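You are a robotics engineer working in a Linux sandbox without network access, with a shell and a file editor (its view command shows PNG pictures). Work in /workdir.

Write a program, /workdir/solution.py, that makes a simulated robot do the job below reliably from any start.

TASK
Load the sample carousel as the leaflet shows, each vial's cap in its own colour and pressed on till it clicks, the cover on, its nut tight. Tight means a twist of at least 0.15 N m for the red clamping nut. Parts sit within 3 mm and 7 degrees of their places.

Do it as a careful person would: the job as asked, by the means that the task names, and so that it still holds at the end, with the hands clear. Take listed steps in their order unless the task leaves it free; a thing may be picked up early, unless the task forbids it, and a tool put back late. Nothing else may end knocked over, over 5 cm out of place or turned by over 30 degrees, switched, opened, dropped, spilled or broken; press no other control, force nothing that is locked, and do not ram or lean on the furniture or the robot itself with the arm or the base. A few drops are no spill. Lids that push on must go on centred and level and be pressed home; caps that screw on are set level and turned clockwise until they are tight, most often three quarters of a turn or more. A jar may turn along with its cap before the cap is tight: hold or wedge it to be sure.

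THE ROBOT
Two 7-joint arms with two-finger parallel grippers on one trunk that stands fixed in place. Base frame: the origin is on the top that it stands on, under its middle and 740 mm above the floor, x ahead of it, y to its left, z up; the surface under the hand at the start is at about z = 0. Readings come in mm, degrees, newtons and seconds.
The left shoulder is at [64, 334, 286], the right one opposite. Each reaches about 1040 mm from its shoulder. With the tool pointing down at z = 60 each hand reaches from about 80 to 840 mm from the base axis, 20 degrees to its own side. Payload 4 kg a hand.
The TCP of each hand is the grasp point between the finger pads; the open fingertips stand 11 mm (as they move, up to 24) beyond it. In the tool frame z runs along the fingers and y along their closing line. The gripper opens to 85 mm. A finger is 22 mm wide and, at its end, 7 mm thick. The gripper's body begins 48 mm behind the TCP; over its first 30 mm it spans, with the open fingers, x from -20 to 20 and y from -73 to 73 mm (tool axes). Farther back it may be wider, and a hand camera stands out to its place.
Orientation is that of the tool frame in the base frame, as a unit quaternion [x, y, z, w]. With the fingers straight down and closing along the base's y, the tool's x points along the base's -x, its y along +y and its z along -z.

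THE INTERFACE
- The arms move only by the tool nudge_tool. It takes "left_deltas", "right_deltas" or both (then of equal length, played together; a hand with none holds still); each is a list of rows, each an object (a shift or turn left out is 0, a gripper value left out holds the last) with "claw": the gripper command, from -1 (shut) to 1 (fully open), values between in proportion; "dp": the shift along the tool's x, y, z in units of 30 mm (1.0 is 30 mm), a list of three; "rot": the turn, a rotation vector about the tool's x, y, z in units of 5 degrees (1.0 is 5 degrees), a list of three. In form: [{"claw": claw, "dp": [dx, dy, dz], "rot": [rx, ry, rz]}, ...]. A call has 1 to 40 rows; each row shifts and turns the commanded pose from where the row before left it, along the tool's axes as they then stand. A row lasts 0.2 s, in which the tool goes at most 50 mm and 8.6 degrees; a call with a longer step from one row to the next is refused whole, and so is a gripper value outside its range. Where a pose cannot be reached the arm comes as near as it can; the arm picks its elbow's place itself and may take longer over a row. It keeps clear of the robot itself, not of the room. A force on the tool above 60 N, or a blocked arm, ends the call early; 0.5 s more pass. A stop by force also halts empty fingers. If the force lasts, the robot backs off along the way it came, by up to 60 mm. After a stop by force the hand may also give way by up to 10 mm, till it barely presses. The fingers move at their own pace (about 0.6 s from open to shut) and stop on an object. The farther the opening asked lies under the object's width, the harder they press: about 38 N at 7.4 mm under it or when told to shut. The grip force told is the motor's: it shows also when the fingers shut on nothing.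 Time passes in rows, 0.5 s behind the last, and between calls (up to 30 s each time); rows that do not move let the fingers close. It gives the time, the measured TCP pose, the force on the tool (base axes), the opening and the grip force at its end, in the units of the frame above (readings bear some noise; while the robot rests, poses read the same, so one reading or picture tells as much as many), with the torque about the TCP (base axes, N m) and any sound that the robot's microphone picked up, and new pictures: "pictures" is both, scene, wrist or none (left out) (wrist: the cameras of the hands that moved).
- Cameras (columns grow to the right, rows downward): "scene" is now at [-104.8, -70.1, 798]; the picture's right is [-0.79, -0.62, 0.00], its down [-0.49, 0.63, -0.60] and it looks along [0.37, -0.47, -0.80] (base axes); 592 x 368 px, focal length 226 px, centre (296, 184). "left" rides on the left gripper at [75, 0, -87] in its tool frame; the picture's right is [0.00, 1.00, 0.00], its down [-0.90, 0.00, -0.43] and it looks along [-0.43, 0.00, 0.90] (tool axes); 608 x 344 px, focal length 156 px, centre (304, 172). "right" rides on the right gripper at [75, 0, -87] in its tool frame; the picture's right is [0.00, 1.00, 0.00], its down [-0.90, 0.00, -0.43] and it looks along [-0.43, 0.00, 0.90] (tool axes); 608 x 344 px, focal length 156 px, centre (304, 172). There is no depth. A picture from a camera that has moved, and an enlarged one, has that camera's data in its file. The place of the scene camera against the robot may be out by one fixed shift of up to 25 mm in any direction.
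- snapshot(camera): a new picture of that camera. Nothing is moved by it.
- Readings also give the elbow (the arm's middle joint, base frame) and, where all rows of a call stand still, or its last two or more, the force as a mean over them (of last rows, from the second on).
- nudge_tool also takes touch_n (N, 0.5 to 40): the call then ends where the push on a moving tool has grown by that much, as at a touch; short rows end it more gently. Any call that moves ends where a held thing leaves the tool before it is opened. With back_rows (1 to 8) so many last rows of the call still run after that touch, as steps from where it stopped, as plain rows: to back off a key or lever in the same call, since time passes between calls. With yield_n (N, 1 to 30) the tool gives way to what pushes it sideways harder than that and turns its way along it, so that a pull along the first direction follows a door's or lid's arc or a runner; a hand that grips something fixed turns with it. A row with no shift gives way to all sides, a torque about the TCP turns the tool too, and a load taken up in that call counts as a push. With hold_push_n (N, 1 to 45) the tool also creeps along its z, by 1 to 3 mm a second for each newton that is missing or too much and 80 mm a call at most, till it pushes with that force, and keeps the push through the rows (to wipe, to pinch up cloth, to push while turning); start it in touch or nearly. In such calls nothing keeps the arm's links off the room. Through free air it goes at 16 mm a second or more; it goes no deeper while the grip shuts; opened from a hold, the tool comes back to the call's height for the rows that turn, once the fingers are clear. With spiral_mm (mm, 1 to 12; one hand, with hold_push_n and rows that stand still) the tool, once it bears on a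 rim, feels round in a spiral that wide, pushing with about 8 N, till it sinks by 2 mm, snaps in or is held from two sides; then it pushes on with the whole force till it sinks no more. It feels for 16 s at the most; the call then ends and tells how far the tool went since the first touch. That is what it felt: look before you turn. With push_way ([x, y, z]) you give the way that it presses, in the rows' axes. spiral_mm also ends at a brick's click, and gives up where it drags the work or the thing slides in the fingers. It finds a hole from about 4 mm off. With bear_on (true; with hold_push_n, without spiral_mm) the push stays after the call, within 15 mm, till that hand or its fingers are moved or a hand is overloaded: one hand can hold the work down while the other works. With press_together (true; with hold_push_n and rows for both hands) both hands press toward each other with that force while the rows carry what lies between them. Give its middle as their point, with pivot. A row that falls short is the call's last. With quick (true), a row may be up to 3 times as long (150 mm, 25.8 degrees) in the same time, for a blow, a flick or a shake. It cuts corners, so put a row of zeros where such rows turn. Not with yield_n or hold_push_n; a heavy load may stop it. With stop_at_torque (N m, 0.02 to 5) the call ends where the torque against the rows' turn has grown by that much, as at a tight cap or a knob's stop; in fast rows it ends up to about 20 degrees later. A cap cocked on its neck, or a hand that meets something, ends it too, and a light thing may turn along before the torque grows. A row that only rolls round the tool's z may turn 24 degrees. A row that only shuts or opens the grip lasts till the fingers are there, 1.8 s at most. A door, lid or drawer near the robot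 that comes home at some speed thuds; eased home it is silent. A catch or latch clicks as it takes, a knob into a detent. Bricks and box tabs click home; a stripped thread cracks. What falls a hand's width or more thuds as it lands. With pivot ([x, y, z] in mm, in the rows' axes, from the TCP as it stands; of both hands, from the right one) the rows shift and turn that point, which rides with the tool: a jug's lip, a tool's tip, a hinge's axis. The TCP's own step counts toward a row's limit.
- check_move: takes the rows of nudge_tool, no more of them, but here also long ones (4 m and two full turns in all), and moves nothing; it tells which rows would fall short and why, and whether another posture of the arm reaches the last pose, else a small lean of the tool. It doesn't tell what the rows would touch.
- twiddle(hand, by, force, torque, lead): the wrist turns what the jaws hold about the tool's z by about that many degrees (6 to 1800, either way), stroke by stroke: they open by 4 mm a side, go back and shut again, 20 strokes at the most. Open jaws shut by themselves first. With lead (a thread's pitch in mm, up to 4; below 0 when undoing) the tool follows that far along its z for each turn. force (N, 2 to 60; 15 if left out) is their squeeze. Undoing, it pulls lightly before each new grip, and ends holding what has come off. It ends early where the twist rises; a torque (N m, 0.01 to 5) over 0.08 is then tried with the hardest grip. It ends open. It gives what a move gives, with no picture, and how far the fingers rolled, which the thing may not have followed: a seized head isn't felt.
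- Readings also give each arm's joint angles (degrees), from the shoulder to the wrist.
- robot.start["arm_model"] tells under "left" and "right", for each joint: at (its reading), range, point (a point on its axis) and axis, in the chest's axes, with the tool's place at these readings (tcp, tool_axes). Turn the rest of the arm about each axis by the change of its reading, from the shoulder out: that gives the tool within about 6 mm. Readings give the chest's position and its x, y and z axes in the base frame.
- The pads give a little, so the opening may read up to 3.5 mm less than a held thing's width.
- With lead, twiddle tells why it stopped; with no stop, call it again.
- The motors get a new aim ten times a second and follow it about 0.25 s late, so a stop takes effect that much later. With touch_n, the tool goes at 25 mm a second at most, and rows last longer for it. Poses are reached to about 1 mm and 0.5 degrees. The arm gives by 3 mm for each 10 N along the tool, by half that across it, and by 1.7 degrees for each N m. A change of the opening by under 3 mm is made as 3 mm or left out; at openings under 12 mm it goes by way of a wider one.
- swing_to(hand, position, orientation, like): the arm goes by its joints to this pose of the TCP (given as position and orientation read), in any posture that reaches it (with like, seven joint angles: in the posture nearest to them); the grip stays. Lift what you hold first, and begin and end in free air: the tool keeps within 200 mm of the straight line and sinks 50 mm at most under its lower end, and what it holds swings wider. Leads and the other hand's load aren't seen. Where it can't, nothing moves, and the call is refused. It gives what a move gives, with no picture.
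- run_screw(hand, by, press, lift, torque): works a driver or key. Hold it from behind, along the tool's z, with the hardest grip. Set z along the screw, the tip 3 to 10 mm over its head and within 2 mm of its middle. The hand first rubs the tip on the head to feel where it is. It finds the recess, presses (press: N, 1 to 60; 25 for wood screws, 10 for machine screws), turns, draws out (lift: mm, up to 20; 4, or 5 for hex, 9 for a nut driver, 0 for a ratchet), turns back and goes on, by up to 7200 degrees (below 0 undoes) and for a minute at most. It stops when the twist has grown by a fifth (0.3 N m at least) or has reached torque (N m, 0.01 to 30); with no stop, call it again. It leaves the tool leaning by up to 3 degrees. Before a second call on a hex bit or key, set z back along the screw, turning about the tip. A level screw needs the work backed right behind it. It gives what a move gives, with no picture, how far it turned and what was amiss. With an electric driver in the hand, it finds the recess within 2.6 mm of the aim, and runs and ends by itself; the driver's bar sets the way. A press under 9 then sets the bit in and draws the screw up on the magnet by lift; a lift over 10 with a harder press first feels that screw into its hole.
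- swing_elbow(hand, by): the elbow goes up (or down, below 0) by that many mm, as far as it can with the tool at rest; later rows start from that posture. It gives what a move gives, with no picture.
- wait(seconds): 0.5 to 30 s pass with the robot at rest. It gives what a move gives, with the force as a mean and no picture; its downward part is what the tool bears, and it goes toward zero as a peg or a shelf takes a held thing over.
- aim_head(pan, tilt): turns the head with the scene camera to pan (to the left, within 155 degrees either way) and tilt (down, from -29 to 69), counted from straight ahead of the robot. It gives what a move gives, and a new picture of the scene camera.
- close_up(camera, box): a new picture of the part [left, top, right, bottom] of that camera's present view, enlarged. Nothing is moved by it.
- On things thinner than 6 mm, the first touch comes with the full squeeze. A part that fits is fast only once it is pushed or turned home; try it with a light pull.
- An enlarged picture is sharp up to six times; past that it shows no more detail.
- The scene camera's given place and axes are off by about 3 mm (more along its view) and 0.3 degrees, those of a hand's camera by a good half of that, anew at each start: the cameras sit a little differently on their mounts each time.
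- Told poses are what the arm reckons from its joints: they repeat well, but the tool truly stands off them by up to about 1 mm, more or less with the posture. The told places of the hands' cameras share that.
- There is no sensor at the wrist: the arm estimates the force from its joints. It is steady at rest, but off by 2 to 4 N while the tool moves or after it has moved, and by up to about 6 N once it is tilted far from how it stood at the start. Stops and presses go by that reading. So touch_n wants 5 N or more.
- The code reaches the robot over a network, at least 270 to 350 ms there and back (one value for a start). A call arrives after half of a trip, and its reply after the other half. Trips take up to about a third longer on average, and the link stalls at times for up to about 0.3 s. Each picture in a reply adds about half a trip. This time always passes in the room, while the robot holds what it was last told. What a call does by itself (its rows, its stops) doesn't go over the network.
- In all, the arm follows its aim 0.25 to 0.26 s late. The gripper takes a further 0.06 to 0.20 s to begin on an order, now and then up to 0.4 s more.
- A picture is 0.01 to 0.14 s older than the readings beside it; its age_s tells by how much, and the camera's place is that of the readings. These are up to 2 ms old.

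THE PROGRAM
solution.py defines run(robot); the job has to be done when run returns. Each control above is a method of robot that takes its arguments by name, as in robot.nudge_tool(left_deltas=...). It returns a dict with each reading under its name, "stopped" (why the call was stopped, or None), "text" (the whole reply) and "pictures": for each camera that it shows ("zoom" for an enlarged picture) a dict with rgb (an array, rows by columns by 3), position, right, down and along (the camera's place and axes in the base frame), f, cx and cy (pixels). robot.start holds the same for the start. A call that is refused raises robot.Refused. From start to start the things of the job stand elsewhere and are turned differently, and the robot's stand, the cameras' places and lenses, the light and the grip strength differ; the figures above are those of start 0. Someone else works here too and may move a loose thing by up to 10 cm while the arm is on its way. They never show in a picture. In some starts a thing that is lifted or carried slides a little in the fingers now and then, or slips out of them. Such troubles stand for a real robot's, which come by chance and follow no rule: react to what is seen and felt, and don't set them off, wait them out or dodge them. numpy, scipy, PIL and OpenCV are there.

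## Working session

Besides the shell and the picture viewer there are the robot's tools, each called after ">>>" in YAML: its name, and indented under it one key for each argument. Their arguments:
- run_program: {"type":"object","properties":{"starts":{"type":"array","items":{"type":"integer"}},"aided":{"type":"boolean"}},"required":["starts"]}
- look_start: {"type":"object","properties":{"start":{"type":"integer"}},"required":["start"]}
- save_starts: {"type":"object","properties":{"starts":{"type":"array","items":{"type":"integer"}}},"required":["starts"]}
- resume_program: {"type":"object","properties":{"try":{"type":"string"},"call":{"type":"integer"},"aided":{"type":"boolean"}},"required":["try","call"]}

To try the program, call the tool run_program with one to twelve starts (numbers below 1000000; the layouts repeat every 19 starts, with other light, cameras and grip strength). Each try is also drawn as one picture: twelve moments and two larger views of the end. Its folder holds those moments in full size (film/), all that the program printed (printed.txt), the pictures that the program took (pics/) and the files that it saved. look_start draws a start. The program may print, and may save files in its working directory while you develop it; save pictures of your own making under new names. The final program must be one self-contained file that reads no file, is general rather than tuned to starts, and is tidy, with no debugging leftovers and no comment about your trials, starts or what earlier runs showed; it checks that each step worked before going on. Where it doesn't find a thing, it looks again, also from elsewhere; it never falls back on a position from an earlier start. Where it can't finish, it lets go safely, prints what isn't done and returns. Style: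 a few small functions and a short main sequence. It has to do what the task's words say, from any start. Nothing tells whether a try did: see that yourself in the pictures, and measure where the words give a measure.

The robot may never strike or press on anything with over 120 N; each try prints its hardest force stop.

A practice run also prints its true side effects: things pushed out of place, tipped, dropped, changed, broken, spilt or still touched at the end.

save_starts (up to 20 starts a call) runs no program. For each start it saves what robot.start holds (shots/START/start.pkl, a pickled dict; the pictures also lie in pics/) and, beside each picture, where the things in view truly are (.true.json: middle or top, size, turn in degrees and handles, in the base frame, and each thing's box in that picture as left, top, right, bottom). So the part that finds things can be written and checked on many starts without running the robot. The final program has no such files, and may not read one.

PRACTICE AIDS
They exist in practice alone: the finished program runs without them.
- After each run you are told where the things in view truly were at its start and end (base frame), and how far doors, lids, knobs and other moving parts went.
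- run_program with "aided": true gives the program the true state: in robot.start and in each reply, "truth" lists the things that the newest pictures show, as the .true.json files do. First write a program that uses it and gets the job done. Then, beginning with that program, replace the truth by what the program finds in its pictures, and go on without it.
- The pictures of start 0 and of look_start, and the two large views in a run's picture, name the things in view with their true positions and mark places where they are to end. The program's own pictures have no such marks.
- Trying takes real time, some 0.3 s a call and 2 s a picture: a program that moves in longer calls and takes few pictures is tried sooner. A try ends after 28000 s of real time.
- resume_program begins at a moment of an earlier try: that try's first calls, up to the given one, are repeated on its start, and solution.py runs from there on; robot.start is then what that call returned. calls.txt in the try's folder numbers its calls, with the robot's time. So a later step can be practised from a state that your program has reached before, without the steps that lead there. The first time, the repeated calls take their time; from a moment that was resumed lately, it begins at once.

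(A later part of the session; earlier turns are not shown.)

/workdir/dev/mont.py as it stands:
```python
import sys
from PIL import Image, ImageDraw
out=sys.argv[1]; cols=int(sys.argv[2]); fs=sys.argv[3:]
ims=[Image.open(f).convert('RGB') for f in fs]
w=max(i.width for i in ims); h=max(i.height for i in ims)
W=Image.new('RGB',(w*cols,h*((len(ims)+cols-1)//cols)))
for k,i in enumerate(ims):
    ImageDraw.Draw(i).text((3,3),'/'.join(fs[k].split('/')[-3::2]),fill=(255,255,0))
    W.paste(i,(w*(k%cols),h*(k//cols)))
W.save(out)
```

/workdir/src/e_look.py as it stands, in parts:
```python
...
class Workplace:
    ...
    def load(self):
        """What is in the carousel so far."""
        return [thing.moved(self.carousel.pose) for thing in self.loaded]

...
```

```bash
cd /workdir && cat src/c_find.py; ls runs | tail -30
```

```text
# ---------------------------------------------------------------- finding things

def grid(centre, span, cell):
    x, y = np.mgrid[-span:span:cell, -span:span:cell]
    return np.stack([x + centre[0], y + centre[1], 0.0 * x], -1)


def seeds(views, colour, area, heights, size, count):
    """The places in an area where the views agree best on a patch of this colour, about so many cells wide."""
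    layers = []
    for z in heights:
        votes = np.array([likeness(view.sample(area + UP * z), colour) for view in views])
        layers.append(np.nansum(votes, 0) / np.maximum(np.isfinite(votes).sum(0), len(views) / 2))
    near, wide = (ndimage.gaussian_filter(np.array(layers), (0, s, s)) for s in (size / 4, size))
    patch = (near - wide).max(0)
    peaks = np.argwhere((patch == ndimage.maximum_filter(patch, int(size))) & (patch > 0.1))
    peaks = sorted(peaks, key=lambda at: -patch[tuple(at)])[:count]
    return [area[i, j] + UP * heights[(near - wide)[:, i, j].argmax()] for i, j in peaks]


def placed(kind, colour, middle, axis):
    """The thing with the middle of its coloured band at this place."""
    return Thing(kind, colour, pose(middle, tipping(axis)) @ pose(-UP * np.mean(kind.band)))


def printed_end(vial, views):
    """Above zero if the label has its print toward the vial's mouth, as it should."""
    def unevenness(view, heights):
        side = bearing(apply(np.linalg.inv(vial.pose), view.pose[:3, 3]))
        patch = np.array([arc(VIAL.radius, z, side - 60, side + 60, 0.5) for z in heights])
        return abs(np.diff(view.sample(apply(vial.pose, patch))[..., 2], axis=0)).mean()

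    heights = np.arange(22, 33, 0.7)
    return np.nansum([unevenness(view, heights) - unevenness(view, sum(VIAL.band) - heights) for view in views])


def closed_end(lid, views):
    """Above zero if a cap or the nut has its red middle at the top, as it should."""
    votes = []
    for view, (sign, z) in product(views, ((1, lid.kind.height), (-1, 0))):
        sight = apply(np.linalg.inv(lid.pose), view.pose[:3, 3])
        if sign * sight[2] > 0.3 * np.linalg.norm(sight):
            shades = view.sample(apply(lid.pose, ring(UP * z, 2.5))[None])
            votes.append(sign * (np.mean(likeness(shades, "red") * (shades[..., 2] > -1.1)) - 0.4))
    return np.nansum(votes)


def right_way_round(thing, views):
    plain = thing.kind is COVER or thing.kind is VIAL and thing.pose[2, 2] > 0.98
    if plain or (closed_end if thing.kind.solid else printed_end)(thing, views) >= 0:
        return thing
    return fit(replace(thing, pose=thing.pose @ pose(UP * sum(thing.kind.band), (180, 0, 0))), views, FREE, 3)


def plausibility(thing):
    """The score, less something for a thing that would float or sink, and for white, which any edge may pass for."""
    amiss = 0.05 * max(0, -3 - thing.lowest) + 0.03 * max(0, thing.lowest - 26)
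    return thing.score - amiss - 0.2 * (thing.colour == "white")


def settled(thing):
    """The thing put flat on the bench, the tray or the rack, if that is how it nearly lies."""
    axis = thing.pose[:3, 2]
    slant = 90 * round(tilt(axis) / 90)
    middle = pose(thing.middle, toward(bearing(axis) + 90) * slant)
    flat = replace(thing, pose=middle @ pose(-UP * thing.kind.height / 2))
    gap = min((top - flat.lowest for top in (0, TRAY.floor, TRAY.rack[-1])), key=abs)
    return replace(flat, pose=raised(flat.pose, gap)) if abs(tilt(axis) - slant) < 4.5 and abs(gap) < 3 else thing


def upturned_cap(views, colour, seed):
    """A cap with its open end up, fitted by its rim, since its shaded side may show no edge."""
    rim = fit(Thing(RIM, colour, pose([*seed[:2], 15])), views, FREE, 7)
    return fit(Thing(CAP, colour, rim.pose @ pose(turn=(180, 0, 0))), views, SEATED, 2)


def identify(views, kinds, colour, seed):
    """The kind and pose that explain the colour at the seed best: standing if that fits, else any way up."""
    found = [fit(Thing(kind, colour, pose([*seed[:2], 3])), views, FREE, 7) for kind in kinds]
    if max(map(plausibility, found)) < 0.72:
        middle = np.array([*seed[:2], max(seed[2], 12)])
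        axes = (UP, *toward(np.arange(0, 180, 30)), *(toward(np.arange(0, 360, 60)) + UP) / np.sqrt(2))
        found += [fit(placed(kind, colour, middle, axis), views, FREE, 7) for kind in kinds for axis in axes]
    thing = max((fit(thing, views, FREE, 5) for thing in sorted(found, key=plausibility)[-2:]), key=plausibility)
    if CAP in kinds and plausibility(thing) < 0.6:
        thing = max(thing, upturned_cap(views, colour, seed), key=plausibility)
    thing = right_way_round(thing, views)
    return settled(replace(thing, score=plausibility(thing)))


def part_in(socket, views):
    """The vial that stands in a hole or the cap that lies on a vial, if any."""
    if socket[2, 3] > VIAL.height / 2:
        cap = best_of([Thing(CAP, colour, socket) for colour in set(COLOURS)], views, (3, 3, 3, 12, 12, 12), 4, 0.6)
        return cap if cap and closed_end(cap, views) > 0 else None
    mouth = apply(socket, [ring(14 * UP, radius) for radius in (2, 5, 8)])
    dark = np.nanmean([view.sample(mouth)[..., 2] for view in views]) < -0.55
    colours = set(COLOURS) - {"white"} if dark else set(COLOURS)
    return best_of([Thing(SUNK_VIAL, colour, socket) for colour in colours], views, SEATED, 3, 0.5)


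def find_parts(views, centre, sockets, possible):
    """The vials and caps round the centre, in sockets or at places that are possible, which all the views show."""
    def in_sight(point):
        return np.linalg.norm((point - centre)[:2]) < 100 and all(view.shows(point) for view in views)

    found = [part for socket in sockets if in_sight(socket[:3, 3]) and (part := part_in(socket, views))]
    for colour in dict.fromkeys(COLOURS):
        for seed in seeds(views, colour, grid(centre, 100, 2), range(3, 40, 4), 10, 8):
            new = all(part.score < 0.6 or np.linalg.norm((part.middle - seed)[:2]) > 18 for part in found)
            if new and in_sight(seed) and possible(seed):
                found.append(identify(views, (CAP, VIAL), colour, seed))
    return distinct(part for part in found if part.score > 0.5 and in_sight(part.middle) and possible(part.middle))


def distinct(parts):
    """The parts, the surest first, without those that would fill the place of a surer one."""
    kept = []
    for part in sorted(parts, key=lambda part: -part.score):
        if all(np.linalg.norm(part.middle - other.middle) > 17 for other in kept):
            kept.append(part)
    return kept


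def best_of(guesses, views, slack, reach, least):
    """The guess that fits the views best, if it scores at least so much."""
    things = [fit(guess, views, slack, reach) for guess in guesses]
    return max((thing for thing in things if thing.score >= least), key=lambda thing: thing.score, default=None)


def pointer_bearing(views, middle):
    rims = np.array([ring(middle + UP * z, radius, 180) for radius in (75, 78, 81) for z in (3, 9)])
    red = np.nansum([likeness(view.sample(rims), "red") for view in views], (0, 1))
    return 2.0 * ndimage.gaussian_filter1d(red, 2, mode="wrap").argmax()


def find_carousel(views, prints):
    middles = [middle for middle, size, _ in prints if abs(size - 138).max() < 16]
    guesses = [Thing(CAROUSEL, None, pose(middle, (0, 0, pointer_bearing(views, middle)))) for middle in middles]
    return best_of(guesses, views, LEVEL, 7, 0.3)


def find_tray(views, prints):
    guesses = [Thing(TRAY, None, pose(middle, (0, 0, turn + quarter))) for middle, size, turn in prints
               if abs(size - 186).max() < 20 for quarter in (0, 90, 180, 270)]
    return best_of(guesses, views, LEVEL, 9, 0.3)


def find_cover(views):
    discs = [Thing(DISC, "amber", pose([*seed[:2], 6])) for seed in seeds(views, "amber", AREA, [22], 34, 3)]
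    guesses = [Thing(COVER, None, fit(disc, views, LEVEL, 20).pose) for disc in discs]
    return best_of(guesses, views, (30, 30, 2, 2, 2, 1), 4, 0.3)


def find_nut(views, possible):
    on_cover = CAROUSEL.covered + DISC.height
    guesses = [Thing(NUT, "red", pose([*place[:2], floor])) for floor in (5, on_cover)
               for place in seeds(views, "red", AREA, floor + np.arange(3, 25, 4), 7, 12) if possible(place)]
    return best_of(guesses, views, (30, 30, 6, 15, 15, 15), 7, 0.3)
031_start2
031_start4
031_start7
031_start8
031_start9
032_start100
032_start101
032_start102
032_start103
032_start92
032_start93
032_start94
032_start95
032_start96
032_start97
032_start98
032_start99
033_start96
034_start104
034_start105
034_start106
034_start107
034_start108
034_start109
034_start111
034_start112
034_start113
034_start114
034_start115
034_start116
```

```bash
cd /workdir && ls shots shots/15 shots/15/pics 2>/dev/null | head -60; python - <<'E'
import json,glob
for f in glob.glob('shots/15/pics/*.true.json'):
    d=json.load(open(f))
    print(f)
    for t in (d if isinstance(d,list) else d.get('things',d)):
        print('  ',t)
E
ls runs | grep -E "start(15|34|53|72|91)$"
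```

```text
shots:
0
1
10
11
12
13
14
15
16
17
18
2
3
4
5
6
7
8
9

shots/15:
pics
start.pkl

shots/15/pics:
000_left.json
000_left.png
000_left.true.json
000_right.json
000_right.png
000_right.true.json
000_scene.json
000_scene.png
000_scene.true.json
shots/15/pics/000_scene.true.json
   {'name': 'sample carousel', 'centre': [506.0, -622.0, 50.0], 'size': [144.0, 156.0, 99.0], 'yaw': -48.0, 'tilt': 0, 'foot_top_z': [0.0, 99.0], 'box': [200, 131, 223, 151]}
   {'name': 'white vial', 'centre': [377.0, -419.0, 30.0], 'size': [22.0, 22.0, 47.0], 'yaw': -45.0, 'tilt': 0, 'foot_top_z': [6.0, 53.0], 'box': [210, 176, 218, 185]}
   {'name': 'blue vial', 'centre': [290.0, -376.0, 11.0], 'size': [22.0, 22.0, 47.0], 'yaw': 38.0, 'tilt': 90, 'foot_top_z': [0.0, 22.0], 'box': [224, 195, 231, 208]}
   {'name': 'blue vial', 'centre': [408.0, -450.0, 30.0], 'size': [22.0, 22.0, 47.0], 'yaw': -45.0, 'tilt': 0, 'foot_top_z': [6.0, 53.0], 'box': [209, 167, 216, 175]}
   {'name': 'orange vial', 'centre': [305.0, -461.0, 30.0], 'size': [22.0, 22.0, 47.0], 'yaw': -170.0, 'tilt': 0, 'foot_top_z': [6.0, 53.0], 'box': [233, 175, 241, 185]}
   {'name': 'green vial', 'centre': [472.0, -449.0, 30.0], 'size': [22.0, 22.0, 47.0], 'yaw': -45.0, 'tilt': 0, 'foot_top_z': [6.0, 53.0], 'box': [194, 161, 203, 170]}
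   {'name': 'orange vial', 'centre': [358.0, -308.0, 24.0], 'size': [22.0, 22.0, 47.0], 'yaw': 36.0, 'tilt': 0, 'foot_top_z': [0.0, 47.0], 'box': [195, 202, 204, 212]}
   {'name': 'orange vial', 'centre': [441.0, -418.0, 30.0], 'size': [22.0, 22.0, 47.0], 'yaw': -45.0, 'tilt': 0, 'foot_top_z': [6.0, 53.0], 'box': [195, 170, 204, 178]}
   {'name': 'carousel cover', 'centre': [637.0, -782.0, 23.0], 'size': [152.0, 152.0, 34.0], 'yaw': 139.0, 'tilt': 0, 'foot_top_z': [6.0, 40.0]}
   {'name': 'white snap cap', 'centre': [374.0, -484.0, 12.0], 'size': [25.0, 25.0, 12.0], 'yaw': 135.0, 'tilt': 0, 'foot_top_z': [6.0, 18.0], 'box': [223, 168, 230, 175]}
   {'name': 'blue snap cap', 'centre': [252.0, -470.0, 9.0], 'size': [25.0, 25.0, 12.0], 'yaw': 83.0, 'tilt': 17, 'foot_top_z': [-1.0, 20.0], 'box': [248, 183, 255, 190]}
   {'name': 'blue snap cap', 'centre': [332.0, -340.0, 6.0], 'size': [25.0, 25.0, 12.0], 'yaw': -134.0, 'tilt': 0, 'foot_top_z': [0.0, 12.0], 'box': [208, 201, 216, 209]}
   {'name': 'orange snap cap', 'centre': [322.0, -532.0, 11.0], 'size': [25.0, 25.0, 12.0], 'yaw': 114.0, 'tilt': 25, 'foot_top_z': [-2.0, 23.0], 'box': [241, 164, 248, 171]}
   {'name': 'green snap cap', 'centre': [382.0, -580.0, 9.0], 'size': [25.0, 25.0, 12.0], 'yaw': 13.0, 'tilt': 17, 'foot_top_z': [-1.0, 20.0]}
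   {'name': 'orange snap cap', 'centre': [439.0, -482.0, 13.0], 'size': [25.0, 25.0, 12.0], 'yaw': -124.0, 'tilt': 0, 'foot_top_z': [7.0, 19.0]}
   {'name': 'orange snap cap', 'centre': [405.0, -515.0, 12.0], 'size': [25.0, 25.0, 12.0], 'yaw': 135.0, 'tilt': 0, 'foot_top_z': [6.0, 18.0], 'box': [221, 159, 228, 166]}
shots/15/pics/000_right.true.json
   {'name': 'sample carousel', 'centre': [506.0, -622.0, 50.0], 'size': [144.0, 156.0, 99.0], 'yaw': -48.0, 'tilt': 0, 'foot_top_z': [0.0, 99.0], 'box': [227, 122, 293, 185]}
   {'name': 'white vial', 'centre': [377.0, -419.0, 30.0], 'size': [22.0, 22.0, 47.0], 'yaw': -45.0, 'tilt': 0, 'foot_top_z': [6.0, 53.0], 'box': [351, 82, 370, 96]}
   {'name': 'blue vial', 'centre': [290.0, -376.0, 11.0], 'size': [22.0, 22.0, 47.0], 'yaw': 38.0, 'tilt': 90, 'foot_top_z': [0.0, 22.0], 'box': [374, 14, 407, 49]}
   {'name': 'blue vial', 'centre': [408.0, -450.0, 30.0], 'size': [22.0, 22.0, 47.0], 'yaw': -45.0, 'tilt': 0, 'foot_top_z': [6.0, 53.0], 'box': [334, 101, 349, 115]}
   {'name': 'orange vial', 'centre': [305.0, -461.0, 30.0], 'size': [22.0, 22.0, 47.0], 'yaw': -170.0, 'tilt': 0, 'foot_top_z': [6.0, 53.0], 'box': [332, 27, 350, 52]}
   {'name': 'green vial', 'centre': [472.0, -449.0, 30.0], 'size': [22.0, 22.0, 47.0], 'yaw': -45.0, 'tilt': 0, 'foot_top_z': [6.0, 53.0], 'box': [332, 134, 345, 147]}
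   {'name': 'orange vial', 'centre': [358.0, -308.0, 24.0], 'size': [22.0, 22.0, 47.0], 'yaw': 36.0, 'tilt': 0, 'foot_top_z': [0.0, 47.0], 'box': [409, 69, 437, 86]}
   {'name': 'orange vial', 'centre': [441.0, -418.0, 30.0], 'size': [22.0, 22.0, 47.0], 'yaw': -45.0, 'tilt': 0, 'foot_top_z': [6.0, 53.0], 'box': [348, 119, 364, 133]}
   {'name': 'carousel cover', 'centre': [637.0, -782.0, 23.0], 'size': [152.0, 152.0, 34.0], 'yaw': 139.0, 'tilt': 0, 'foot_top_z': [6.0, 40.0], 'box': [172, 174, 232, 224]}
   {'name': 'white snap cap', 'centre': [374.0, -484.0, 12.0], 'size': [25.0, 25.0, 12.0], 'yaw': 135.0, 'tilt': 0, 'foot_top_z': [6.0, 18.0], 'box': [316, 80, 330, 96]}
   {'name': 'blue snap cap', 'centre': [252.0, -470.0, 9.0], 'size': [25.0, 25.0, 12.0], 'yaw': 83.0, 'tilt': 17, 'foot_top_z': [-1.0, 20.0], 'box': [328, 0, 344, 14]}
   {'name': 'blue snap cap', 'centre': [332.0, -340.0, 6.0], 'size': [25.0, 25.0, 12.0], 'yaw': -134.0, 'tilt': 0, 'foot_top_z': [0.0, 12.0], 'box': [393, 53, 411, 71]}
   {'name': 'orange snap cap', 'centre': [322.0, -532.0, 11.0], 'size': [25.0, 25.0, 12.0], 'yaw': 114.0, 'tilt': 25, 'foot_top_z': [-2.0, 23.0], 'box': [290, 46, 305, 65]}
   {'name': 'green snap cap', 'centre': [382.0, -580.0, 9.0], 'size': [25.0, 25.0, 12.0], 'yaw': 13.0, 'tilt': 17, 'foot_top_z': [-1.0, 20.0], 'box': [266, 86, 281, 100]}
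   {'name': 'orange snap cap', 'centre': [439.0, -482.0, 13.0], 'size': [25.0, 25.0, 12.0], 'yaw': -124.0, 'tilt': 0, 'foot_top_z': [7.0, 19.0], 'box': [317, 118, 329, 130]}
   {'name': 'orange snap cap', 'centre': [405.0, -515.0, 12.0], 'size': [25.0, 25.0, 12.0], 'yaw': 135.0, 'tilt': 0, 'foot_top_z': [6.0, 18.0], 'box': [300, 99, 313, 113]}
shots/15/pics/000_left.true.json
   {'name': 'sample carousel', 'centre': [506.0, -622.0, 50.0], 'size': [144.0, 156.0, 99.0], 'yaw': -48.0, 'tilt': 0, 'foot_top_z': [0.0, 99.0], 'box': [0, 81, 73, 151]}
   {'name': 'white vial', 'centre': [377.0, -419.0, 30.0], 'size': [22.0, 22.0, 47.0], 'yaw': -45.0, 'tilt': 0, 'foot_top_z': [6.0, 53.0], 'box': [45, 29, 84, 51]}
   {'name': 'blue vial', 'centre': [290.0, -376.0, 11.0], 'size': [22.0, 22.0, 47.0], 'yaw': 38.0, 'tilt': 90, 'foot_top_z': [0.0, 22.0]}
   {'name': 'blue vial', 'centre': [408.0, -450.0, 30.0], 'size': [22.0, 22.0, 47.0], 'yaw': -45.0, 'tilt': 0, 'foot_top_z': [6.0, 53.0], 'box': [42, 52, 78, 70]}
   {'name': 'orange vial', 'centre': [305.0, -461.0, 30.0], 'size': [22.0, 22.0, 47.0], 'yaw': -170.0, 'tilt': 0, 'foot_top_z': [6.0, 53.0]}
   {'name': 'green vial', 'centre': [472.0, -449.0, 30.0], 'size': [22.0, 22.0, 47.0], 'yaw': -45.0, 'tilt': 0, 'foot_top_z': [6.0, 53.0], 'box': [66, 93, 97, 106]}
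   {'name': 'orange vial', 'centre': [358.0, -308.0, 24.0], 'size': [22.0, 22.0, 47.0], 'yaw': 36.0, 'tilt': 0, 'foot_top_z': [0.0, 47.0], 'box': [110, 15, 149, 41]}
   {'name': 'orange vial', 'centre': [441.0, -418.0, 30.0], 'size': [22.0, 22.0, 47.0], 'yaw': -45.0, 'tilt': 0, 'foot_top_z': [6.0, 53.0], 'box': [70, 75, 104, 89]}
   {'name': 'carousel cover', 'centre': [637.0, -782.0, 23.0], 'size': [152.0, 152.0, 34.0], 'yaw': 139.0, 'tilt': 0, 'foot_top_z': [6.0, 40.0], 'box': [0, 144, 43, 196]}
   {'name': 'white snap cap', 'centre': [374.0, -484.0, 12.0], 'size': [25.0, 25.0, 12.0], 'yaw': 135.0, 'tilt': 0, 'foot_top_z': [6.0, 18.0], 'box': [34, 33, 59, 51]}
   {'name': 'blue snap cap', 'centre': [252.0, -470.0, 9.0], 'size': [25.0, 25.0, 12.0], 'yaw': 83.0, 'tilt': 17, 'foot_top_z': [-1.0, 20.0]}
   {'name': 'blue snap cap', 'centre': [332.0, -340.0, 6.0], 'size': [25.0, 25.0, 12.0], 'yaw': -134.0, 'tilt': 0, 'foot_top_z': [0.0, 12.0], 'box': [104, 3, 126, 23]}
   {'name': 'orange snap cap', 'centre': [322.0, -532.0, 11.0], 'size': [25.0, 25.0, 12.0], 'yaw': 114.0, 'tilt': 25, 'foot_top_z': [-2.0, 23.0], 'box': [0, 0, 11, 16]}
   {'name': 'green snap cap', 'centre': [382.0, -580.0, 9.0], 'size': [25.0, 25.0, 12.0], 'yaw': 13.0, 'tilt': 17, 'foot_top_z': [-1.0, 20.0], 'box': [0, 40, 15, 57]}
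   {'name': 'orange snap cap', 'centre': [439.0, -482.0, 13.0], 'size': [25.0, 25.0, 12.0], 'yaw': -124.0, 'tilt': 0, 'foot_top_z': [7.0, 19.0], 'box': [59, 75, 72, 88]}
   {'name': 'orange snap cap', 'centre': [405.0, -515.0, 12.0], 'size': [25.0, 25.0, 12.0], 'yaw': 135.0, 'tilt': 0, 'foot_top_z': [6.0, 18.0], 'box': [30, 54, 54, 70]}
006_start15
007_start15
017_start34
020_start53
025_start72
027_start91
```

```bash
cd /workdir && grep -n -E "lower|above|NUDGE|nudge|reach|TROUBLE|step" runs/034_start104/log.txt | sed -n 1,120p | cut -c1-220
```

```text
17:201s c81   above (-0.7 0.6)
18:204s c82 lower vial True (-0.6 0.1 0.2) 7.65 
30:237s c104   above (-0.5 -0.6)
31:239s c105 lower vial True (-0.3 -0.4 -1.1) 6.38 
43:270s c127   above (-0.0 0.3)
44:273s c128 lower vial True (0.6 0.1 -0.7) 6.73 
56:304s c150   above (0.1 -0.3)
57:306s c151 lower vial True (0.1 0.6 -0.7) 6.76 
69:334s c173   above (0.2 -0.4)
70:337s c174 lower vial True (0.4 -0.5 -0.8) 6.65 
82:367s c196   above (0.1 -0.4)
83:369s c197 lower vial True (0.1 -0.3 -0.0) 7.40 
95:399s c219   above (0.0 0.2)
96:402s c220 lower vial True (0.0 0.1 -0.6) 6.94 
108:436s c242   above (-0.2 -0.2)
109:438s c243 lower cap True (0.6 -0.1 2.8) 47.69 
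122:472s c267   above (0.6 0.9)
123:473s c268 lower cap True (0.9 -0.1 7.4) 52.41 
127:479s c275   above (0.4 0.5)
128:481s c276 lower cap True (0.8 -0.1 7.7) 52.66 
132:487s c283   above (0.4 -0.8)
133:488s c284 lower cap True (0.3 -0.3 7.3) 52.23 
137:494s c291   above (0.0 0.4)
138:496s c292 lower cap True (0.6 -0.2 7.6) 52.59 
142:502s c299   above (0.8 0.2)
143:504s c300 lower cap True (1.3 -0.1 7.7) 52.71 
147:509s c307   above (0.4 -0.2)
148:511s c308 lower cap True (0.6 -0.6 7.1) 52.06 
152:517s c315   above (-0.3 0.1)
153:519s c316 lower cap True (0.7 0.1 7.0) 51.97 
157:525s c323   above (0.1 0.4)
158:526s c324 lower cap True (0.5 -0.2 8.9) 53.88 
162:532s c331   above (0.3 0.1)
163:534s c332 lower cap True (1.2 -0.3 1.4) 46.31 
176:568s c356   above (0.2 -0.3)
177:570s c357 lower cap True (0.4 0.0 9.4) 54.34 
181:576s c364   above (-0.0 -0.2)
182:578s c365 lower cap True (-0.1 -0.1 8.4) 53.34 
186:583s c372   above (0.4 0.1)
187:585s c373 lower cap True (0.3 -0.3 7.8) 52.72 
191:591s c380   above (-0.5 -0.6)
192:593s c381 lower cap True (1.0 -1.1 2.0) 46.92 
205:626s c405   above (-0.9 -0.7)
206:628s c406 lower cap True (-0.7 -0.6 2.2) 47.15 
213:643s c417 TROUBLE the green cap is not where it was
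226:746s c469   above (0.0 -0.7)
227:749s c470 lower cap True (0.9 -0.5 0.9) 45.74 
240:782s c494   above (0.1 0.4)
241:784s c495 lower cap True (0.6 0.1 2.1) 47.08 
254:817s c519   above (-0.4 -0.7)
255:820s c520 lower cap True (0.1 -0.4 1.2) 46.17 
269:867s c550   above (-0.2 -0.1)
270:871s c551 lower cover True (0.2 -0.3 -1.2) 50.73 snap
275:914s c577    arm (-52.7 60.3 -34.9 3.9 34.0 116.4 -81.9) elbow 497.10 reach None None
276:917s c579    arm (-49.1 61.7 -49.5 1.4 48.9 116.5 -68.8) elbow 490.10 reach None None
289:954s c599   above (0.2 -0.3)
290:956s c600 lower nut True (0.1 -0.1 -0.8) 96.18 snap
```

```bash
cd /workdir && sed -n 112,196p runs/034_start104/log.txt | cut -c1-200; ls runs/034_start104 | head -20; cat dev/hooks.py
```

```text
444s c249 in place white cap 0.92 (-0.7 -0.4 2.2) 0.95
444s c249 ===== cap_vial 1
444s c249 choose 1.19 4 (309.6 -23.9 -252.5 0.0 -0.0 -0.0 75.0) 0
453s c254 hover blue cap (342.9 -453.3 12.0) 0.00 0.95 (-0.0 0.1 0.0)
458s c256 gripped 25.20 41.20 (-0.6 -0.6 -1.3)
460s c258 in hand blue cap 0.87 (-7.9 0.0 19.9) (0.3 0.0 -0.3) 0.09
460s c258 choose 0.64 3 (559.7 -26.6 -215.0 -0.1 0.0 0.0 72.0) 0
465s c262 track 1.00 (0.1 -0.3) 0.23
468s c264 in hand blue cap 0.91 (-8.2 0.0 19.9) (-0.2 0.0 -0.1) -0.24
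468s c265 in place blue vial 0.54 (-0.2 -0.2 -0.0) 0.00
472s c267   above (0.6 0.9)
473s c268 lower cap True (0.9 -0.1 7.4) 52.41 
473s c269 in hand blue cap 0.92 (-8.3 0.0 20.0) (-0.0 -0.0 -0.0) -0.05
476s c272 in hand blue cap 0.89 (-8.0 -0.0 19.6) (0.3 -0.0 -0.4) -0.24
476s c273 in place blue vial 0.50 (-0.2 -0.3 -0.0) 0.00
479s c275   above (0.4 0.5)
481s c276 lower cap True (0.8 -0.1 7.7) 52.66 
481s c277 in hand blue cap 0.93 (-7.9 -0.0 19.8) (0.2 -0.0 0.2) -0.17
484s c280 in hand blue cap 0.92 (-8.3 -0.0 19.9) (-0.4 -0.0 0.0) -0.24
484s c281 in place blue vial 0.55 (-0.1 -0.2 -0.0) 0.00
487s c283   above (0.4 -0.8)
488s c284 lower cap True (0.3 -0.3 7.3) 52.23 
488s c285 in hand blue cap 0.90 (-8.1 -0.1 19.9) (0.2 -0.0 -0.0) -0.05
491s c288 in hand blue cap 0.89 (-8.1 -0.1 19.9) (-0.0 -0.0 -0.0) -0.24
491s c289 in place blue vial 0.63 (-0.1 -0.2 -0.0) 0.00
494s c291   above (0.0 0.4)
496s c292 lower cap True (0.6 -0.2 7.6) 52.59 
496s c293 in hand blue cap 0.88 (-8.2 -0.1 20.1) (-0.0 0.0 0.2) 0.00
499s c296 in hand blue cap 0.91 (-7.9 -0.1 20.1) (0.2 0.0 0.0) -0.27
499s c297 in place blue vial 0.66 (-0.2 -0.1 -0.0) 0.00
502s c299   above (0.8 0.2)
504s c300 lower cap True (1.3 -0.1 7.7) 52.71 
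504s c301 in hand blue cap 0.85 (-8.3 -0.0 20.1) (-0.3 0.0 -0.1) -0.15
506s c304 in hand blue cap 0.90 (-7.9 0.0 20.1) (0.4 0.0 -0.0) -0.24
506s c305 in place blue vial 0.66 (-0.1 -0.1 -0.0) 0.00
509s c307   above (0.4 -0.2)
511s c308 lower cap True (0.6 -0.6 7.1) 52.06 
511s c309 in hand blue cap 0.89 (-7.9 0.0 20.0) (0.1 -0.0 -0.2) -0.17
514s c312 in hand blue cap 0.87 (-7.9 0.0 20.2) (0.1 0.0 0.2) -0.33
514s c313 in place blue vial 0.68 (-0.2 -0.1 -0.0) 0.00
517s c315   above (-0.3 0.1)
519s c316 lower cap True (0.7 0.1 7.0) 51.97 
519s c317 in hand blue cap 0.88 (-8.1 0.1 20.1) (-0.1 0.0 -0.2) -0.13
521s c320 in hand blue cap 0.91 (-7.9 0.1 19.7) (0.3 -0.0 -0.5) -0.07
521s c321 in place blue vial 0.65 (-0.2 -0.1 -0.0) 0.00
525s c323   above (0.1 0.4)
526s c324 lower cap True (0.5 -0.2 8.9) 53.88 
526s c325 in hand blue cap 0.89 (-8.0 0.0 19.8) (-0.2 -0.0 0.2) -0.36
529s c328 in hand blue cap 0.91 (-7.5 0.1 20.1) (0.5 0.0 0.2) -0.24
529s c329 in place blue vial 0.74 (-0.1 -0.1 -0.0) 0.00
532s c331   above (0.3 0.1)
534s c332 lower cap True (1.2 -0.3 1.4) 46.31 
534s c333 in hand blue cap 0.88 (-8.1 0.1 20.1) (-0.5 -0.0 -0.1) -0.17
537s c334 press None snap 44.70 [-4.40 4.30 20.10]
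541s c338 in place blue cap 0.93 (0.5 0.2 1.0) 0.29
541s c338 ===== cap_vial 2
541s c338 choose 2.23 5 (227.6 -32.5 -255.8 6.2 -0.0 -0.0 177.6) 0
549s c343 hover blue cap (255.0 -455.4 10.2) 24.48 1.00 (-0.3 0.1 0.0)
554s c345 gripped 24.80 41.60 (-0.3 0.3 0.4)
556s c347 in hand blue cap 0.78 (5.7 -0.0 19.8) (0.3 -0.0 -0.6) -23.18
556s c347 choose 1.32 3 (523.9 -24.3 -214.7 2.5 23.3 0.0 174.0) 0
562s c351 track 0.99 (-0.3 -0.2) 0.06
565s c353 in hand blue cap 0.95 (5.8 -0.0 19.0) (-0.0 -0.0 -0.7) -22.94
565s c354 in place blue vial 0.56 (-0.0 0.4 0.0) 0.00
568s c356   above (0.2 -0.3)
570s c357 lower cap True (0.4 0.0 9.4) 54.34 
570s c358 in hand blue cap 0.96 (6.2 -0.0 19.1) (0.3 0.0 0.4) -23.21
573s c361 in hand blue cap 0.93 (6.0 0.0 19.2) (-0.1 0.0 -0.1) -23.27
573s c362 in place blue vial 0.53 (0.1 0.3 -0.0) 0.00
576s c364   above (-0.0 -0.2)
578s c365 lower cap True (-0.1 -0.1 8.4) 53.34 
578s c366 in hand blue cap 0.90 (5.8 0.0 19.0) (-0.3 -0.0 -0.0) -23.56
580s c369 in hand blue cap 0.91 (5.8 0.0 19.1) (-0.0 -0.0 0.0) -23.65
580s c370 in place blue vial 0.67 (-0.0 0.3 -0.0) 0.00
583s c372   above (0.4 0.1)
585s c373 lower cap True (0.3 -0.3 7.8) 52.72 
585s c374 in hand blue cap 0.91 (6.0 -0.0 18.9) (0.1 -0.0 -0.1) -23.40
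588s c377 in hand blue cap 0.87 (5.9 -0.0 19.1) (-0.1 0.0 0.2) -23.35
588s c378 in place blue vial 0.64 (0.2 0.4 -0.0) 0.00
591s c380   above (-0.5 -0.6)
593s c381 lower cap True (1.0 -1.1 2.0) 46.92 
593s c382 in hand blue cap 0.91 (5.9 0.0 19.1) (-0.1 0.0 0.1) -22.85
596s c383 press None snap 45.23 [-2.00 1.30 23.30]
600s c387 in place blue cap 0.99 (0.6 0.6 0.8) 0.50
600s c387 ===== cap_vial 3
calls.txt
film
film.png
fit0068.jpg
fit0068.pkl
fit0072.jpg
fit0072.pkl
fit0076.jpg
fit0076.pkl
fit0078.jpg
fit0078.pkl
fit0079.jpg
fit0079.pkl
fit0085.jpg
fit0085.pkl
fit0086.jpg
fit0086.pkl
fit0091.jpg
fit0091.pkl
fit0095.jpg


import time as _time, pickle as _pickle
np.set_printoptions(suppress=True, precision=2, linewidth=250)
_S = {}
def _f(x):
    if isinstance(x, (float, np.floating)): return f'{x:.2f}'
    if isinstance(x, np.ndarray): return '(' + ' '.join(f'{v:.1f}' for v in x.ravel()) + ')'
    if isinstance(x, (list, tuple)): return '[' + ' '.join(map(_f, x)) + ']'
    return str(x)
def NOTE(*a):
    w = _S.get('work'); print(f"{w.arm.reply['time_s']:.0f}s c{_S.get('calls', 0)}" if w else '', *map(_f, a), file=open('log.txt', 'a'))
def WRAP(robot):
    class Proxy:
        start, Refused = robot.start, robot.Refused
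        def __getattr__(self, name):
            def call(**k):
                if 'left_deltas' in k and _S.get('resume'): return
                _S['calls'] = _S.get('calls', 0) + 1; r = getattr(robot, name)(**k)
                if name == 'nudge_tool':
                    j = r['right_joint angles']; odd = [k for k in r if 'reach' in k]
                    if r['right_elbow'][2] < 330 or abs(j[2]) > 120 or j[1] < 0 or odd or r.get('heard') not in (None, 'snap') or r['stopped'] and 'as was asked' not in r['stopped']: NOTE('   arm', np.array(j), 'elbow', r['right_elbow'][2], 'reach' if odd else '', r.get('heard'), str(r['stopped'])[:110])
                if 'truth' in r: _S['truth'] = r['truth']
                if name == 'close_up': _S['rgb'] = r['pictures']['zoom']['rgb']
                if name == 'snapshot': _S['rgb'] = r['pictures'][k['camera']]['rgb']
                return r
            return call
    return Proxy()
def START(work, steps):
    _S['work'] = work; _S['steps'] = steps
    if _S.get('resume'): RESUME(work, steps)
def KEEP(work, view):
    view.rgb = _S['rgb']
def SHOW(view, thing, prior=None, what=None):
    im = view.rgb.copy(); im[np.isnan(view.shades[..., 0])] //= 2
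    for l in thing.kind.outline(apply(np.linalg.inv(thing.pose), view.pose[:3, 3])):
        for u, w in view.pixels(apply(thing.pose, l)):
            if abs(u) < 1e4 and abs(w) < 1e4: cv2.circle(im, (int(u + .5), int(w + .5)), 1, (255, 0, 255), -1)
    cv2.putText(im, f"c{_S['calls']} {thing.name} {thing.score:.2f}", (4, 16), 0, .55, (255, 255, 0), 1)
    cv2.imwrite(f"fit{_S['calls']:04d}.jpg", im[..., ::-1])
    _pickle.dump(dict(jpg=cv2.imencode('.png', view.rgb)[1], f=view.f, centre=view.centre, told=view.told, offset=view.camera.offset, bench=view.camera.bench, mask=np.packbits(np.isnan(view.shades[..., 0])), seen=_dump(thing), prior=_dump(prior), what=what), open(f"fit{_S['calls']:04d}.pkl", 'wb'))

def NUDGE(tool):
    if 'nudge' in _S: _S['nudge'](tool)
_KINDS = lambda: {k: v for k, v in globals().items() if isinstance(v, (Kind, Carousel, Tray))}
def _dump(t): return t and ([k for k, v in _KINDS().items() if v is t.kind][0], t.colour, t.pose, t.score)
def _load(d): return d and Thing(_KINDS()[d[0]], *d[1:])
def CHECK(work, step, arguments):
    NOTE('=====', step.__name__, *arguments)
    _pickle.dump(dict(offset=work.camera.offset, bench=work.camera.bench, ground=work.ground[::4, ::4], carousel=_dump(work.carousel), tray=_dump(work.tray), held=_dump(work.held), doubt=_dump(work.doubt),
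        loose=list(map(_dump, work.loose)), loaded=list(map(_dump, work.loaded)), left=len(_S['steps']), calls=_S.get('calls', 1)), open(f"state{_S.get('calls', 1):04d}.pkl", 'wb'))
def RESUME(work, steps):
    d = _pickle.load(open(_S['resume'], 'rb')); _S['calls'] = d['calls']
    work.camera.offset, work.camera.bench, work.ground = d['offset'], d['bench'], d['ground'].repeat(4, 0).repeat(4, 1)
    for k in ('carousel', 'tray', 'held', 'doubt'): setattr(work, k, _load(d[k]))
    work.loose, work.loaded = list(map(_load, d['loose'])), list(map(_load, d['loaded']))
    del steps[:len(steps) - d['left']]
    if 'only' in _S: del steps[_S['only']:]
def END(work):
    NOTE('END')
```

```bash
cd /workdir && ls runs/027_start91 | head -40; tail -30 runs/027_start91/log.txt | cut -c1-220; ls runs/027_start91/pics | tail -5
```

```text
calls.txt
film
film.png
fit0056.jpg
fit0056.pkl
fit0060.jpg
fit0060.pkl
fit0064.jpg
fit0064.pkl
fit0066.jpg
fit0066.pkl
fit0067.jpg
fit0067.pkl
fit0073.jpg
fit0073.pkl
fit0074.jpg
fit0074.pkl
fit0079.jpg
fit0079.pkl
fit0083.jpg
fit0083.pkl
fit0087.jpg
fit0087.pkl
fit0089.jpg
fit0089.pkl
fit0090.jpg
fit0090.pkl
fit0096.jpg
fit0096.pkl
fit0097.jpg
fit0097.pkl
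fit0102.jpg
fit0102.pkl
fit0106.jpg
fit0106.pkl
fit0117.jpg
fit0117.pkl
fit0121.jpg
fit0121.pkl
fit0132.jpg
630s c386 lower cap True (0.7 -0.3 1.5) 46.44 
630s c387 in hand orange cap 0.88 (-0.4 -0.0 23.1) (-0.5 -0.0 0.2) -6.85
632s c388 press None snap 41.76 [-2.20 1.00 16.00]
637s c392 in place orange cap 0.99 (-0.0 0.2 -0.1) 1.61
637s c392 ===== cap_vial 6
684s c413 search cap (510.4 -618.4) 0.63 (378.2 -450.1) 0.79
700s c419 examine (378.3 -382.2 -0.0) []
713s c425 examine (446.1 -450.2 -0.0) [[orange cap (439.2 -482.1 12.0) 0.00 0.59] [orange vial (439.5 -481.9 29.4) 0.07 0.51]]
713s c425 TROUBLE the orange cap cannot be gripped where it lies
713s c425 ===== cap_vial 6
773s c447 search cap (510.2 -618.4) 0.64 (378.0 -450.2) 0.79
789s c453 examine (378.2 -382.3 -0.0) []
801s c459 examine (445.9 -450.3 -0.0) [[orange cap (439.2 -482.2 12.0) 0.00 0.59] [orange vial (439.5 -482.0 29.4) 0.06 0.52]]
801s c459 TROUBLE the orange cap cannot be gripped where it lies
801s c459 ===== cap_vial 6
863s c481 search cap (510.5 -618.6) 0.64 (378.1 -450.2) 0.79
879s c487 examine (378.2 -382.3 -0.0) []
891s c493 examine (446.0 -450.4 -0.0) [[orange cap (439.4 -482.3 12.0) 0.00 0.59] [orange vial (439.6 -482.0 29.4) 0.05 0.52]]
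891s c493 TROUBLE the orange cap cannot be gripped where it lies
891s c493 ===== cap_vial 6
952s c515 search cap (510.5 -618.5) 0.64 (378.3 -450.4) 0.80
969s c521 examine (378.4 -382.5 -0.0) []
981s c527 examine (446.2 -450.4 -0.0) [[orange cap (439.3 -482.4 12.0) 0.00 0.58] [orange vial (439.6 -482.1 29.4) 0.08 0.52]]
981s c527 TROUBLE the orange cap cannot be gripped where it lies
981s c527 ===== cap_vial 6
1042s c549 search cap (510.3 -618.4) 0.64 (378.2 -450.2) 0.79
1058s c555 examine (378.4 -382.3 -0.0) []
1070s c561 examine (446.1 -450.4 -0.0) [[orange cap (439.4 -482.5 12.0) 0.00 0.59] [orange vial (439.7 -482.2 29.4) 0.07 0.51]]
1070s c561 TROUBLE the orange cap cannot be gripped where it lies
1083s c564 END
611_zoom.png
613_zoom.json
613_zoom.png
615_zoom.json
615_zoom.png
```

```bash
cd /workdir && python dev/mont.py pics/m.png 2 runs/027_start91/pics/*_zoom.png 2>/dev/null >/dev/null; ls runs/027_start91/pics | grep png | awk -F_ '$1>=418 && $1<=428'; 
```

```text
421_zoom.png
425_zoom.png
427_zoom.png
428_zoom.png
```

```bash
cd /workdir && ls runs/027_start91/pics | grep png | tail -40 | tr '\n' ' '; python dev/mont.py pics/m.png 2 runs/027_start91/pics/421_zoom.png runs/027_start91/pics/425_zoom.png runs/027_start91/pics/427_zoom.png runs/027_start91/pics/428_zoom.png
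```

```text
525_right.png 527_right.png 530_right.png 532_right.png 534_zoom.png 536_zoom.png 538_zoom.png 540_zoom.png 542_zoom.png 544_zoom.png 551_right.png 553_right.png 555_right.png 557_right.png 559_right.png 561_right.png 563_right.png 565_right.png 567_right.png 569_zoom.png 572_zoom.png 574_zoom.png 576_zoom.png 578_zoom.png 580_zoom.png 586_right.png 588_right.png 591_right.png 593_right.png 595_right.png 597_right.png 599_right.png 601_right.png 603_right.png 605_zoom.png 607_zoom.png 609_zoom.png 611_zoom.png 613_zoom.png 615_zoom.png 
```

View /workdir/pics/m.png

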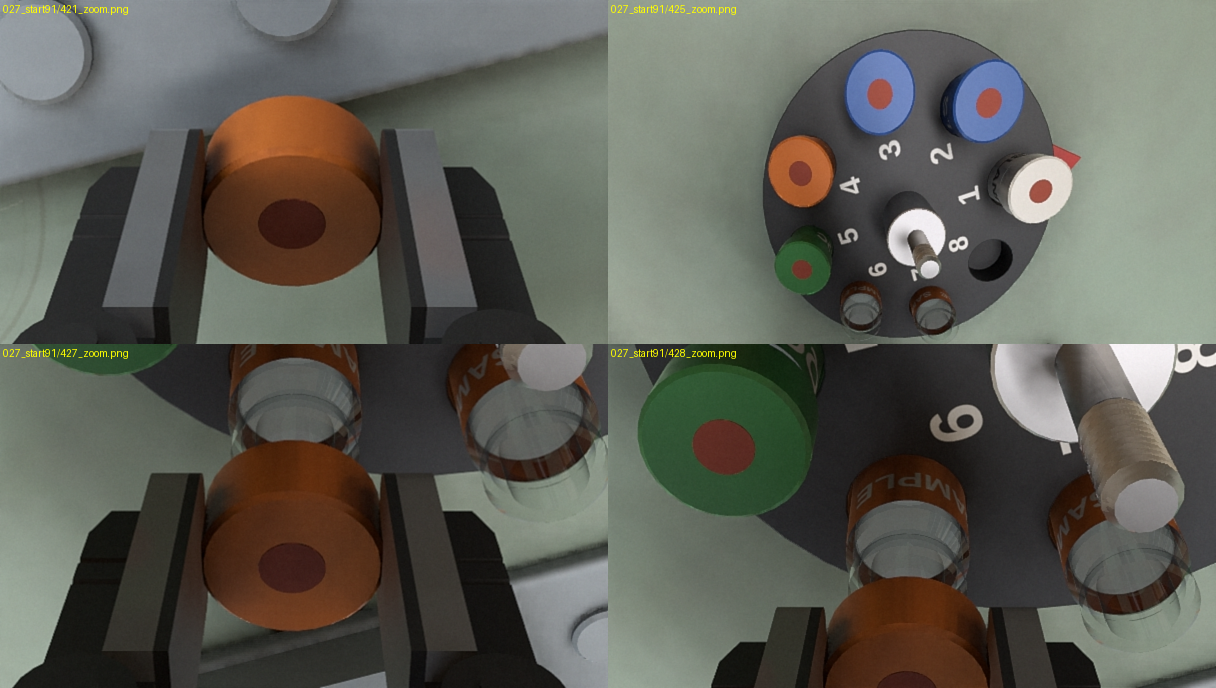

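```bash
cd /workdir && python dev/mont.py pics/m.png 2 runs/027_start91/pics/{609,611,613,615}_zoom.png
```

```text
(no output)
```

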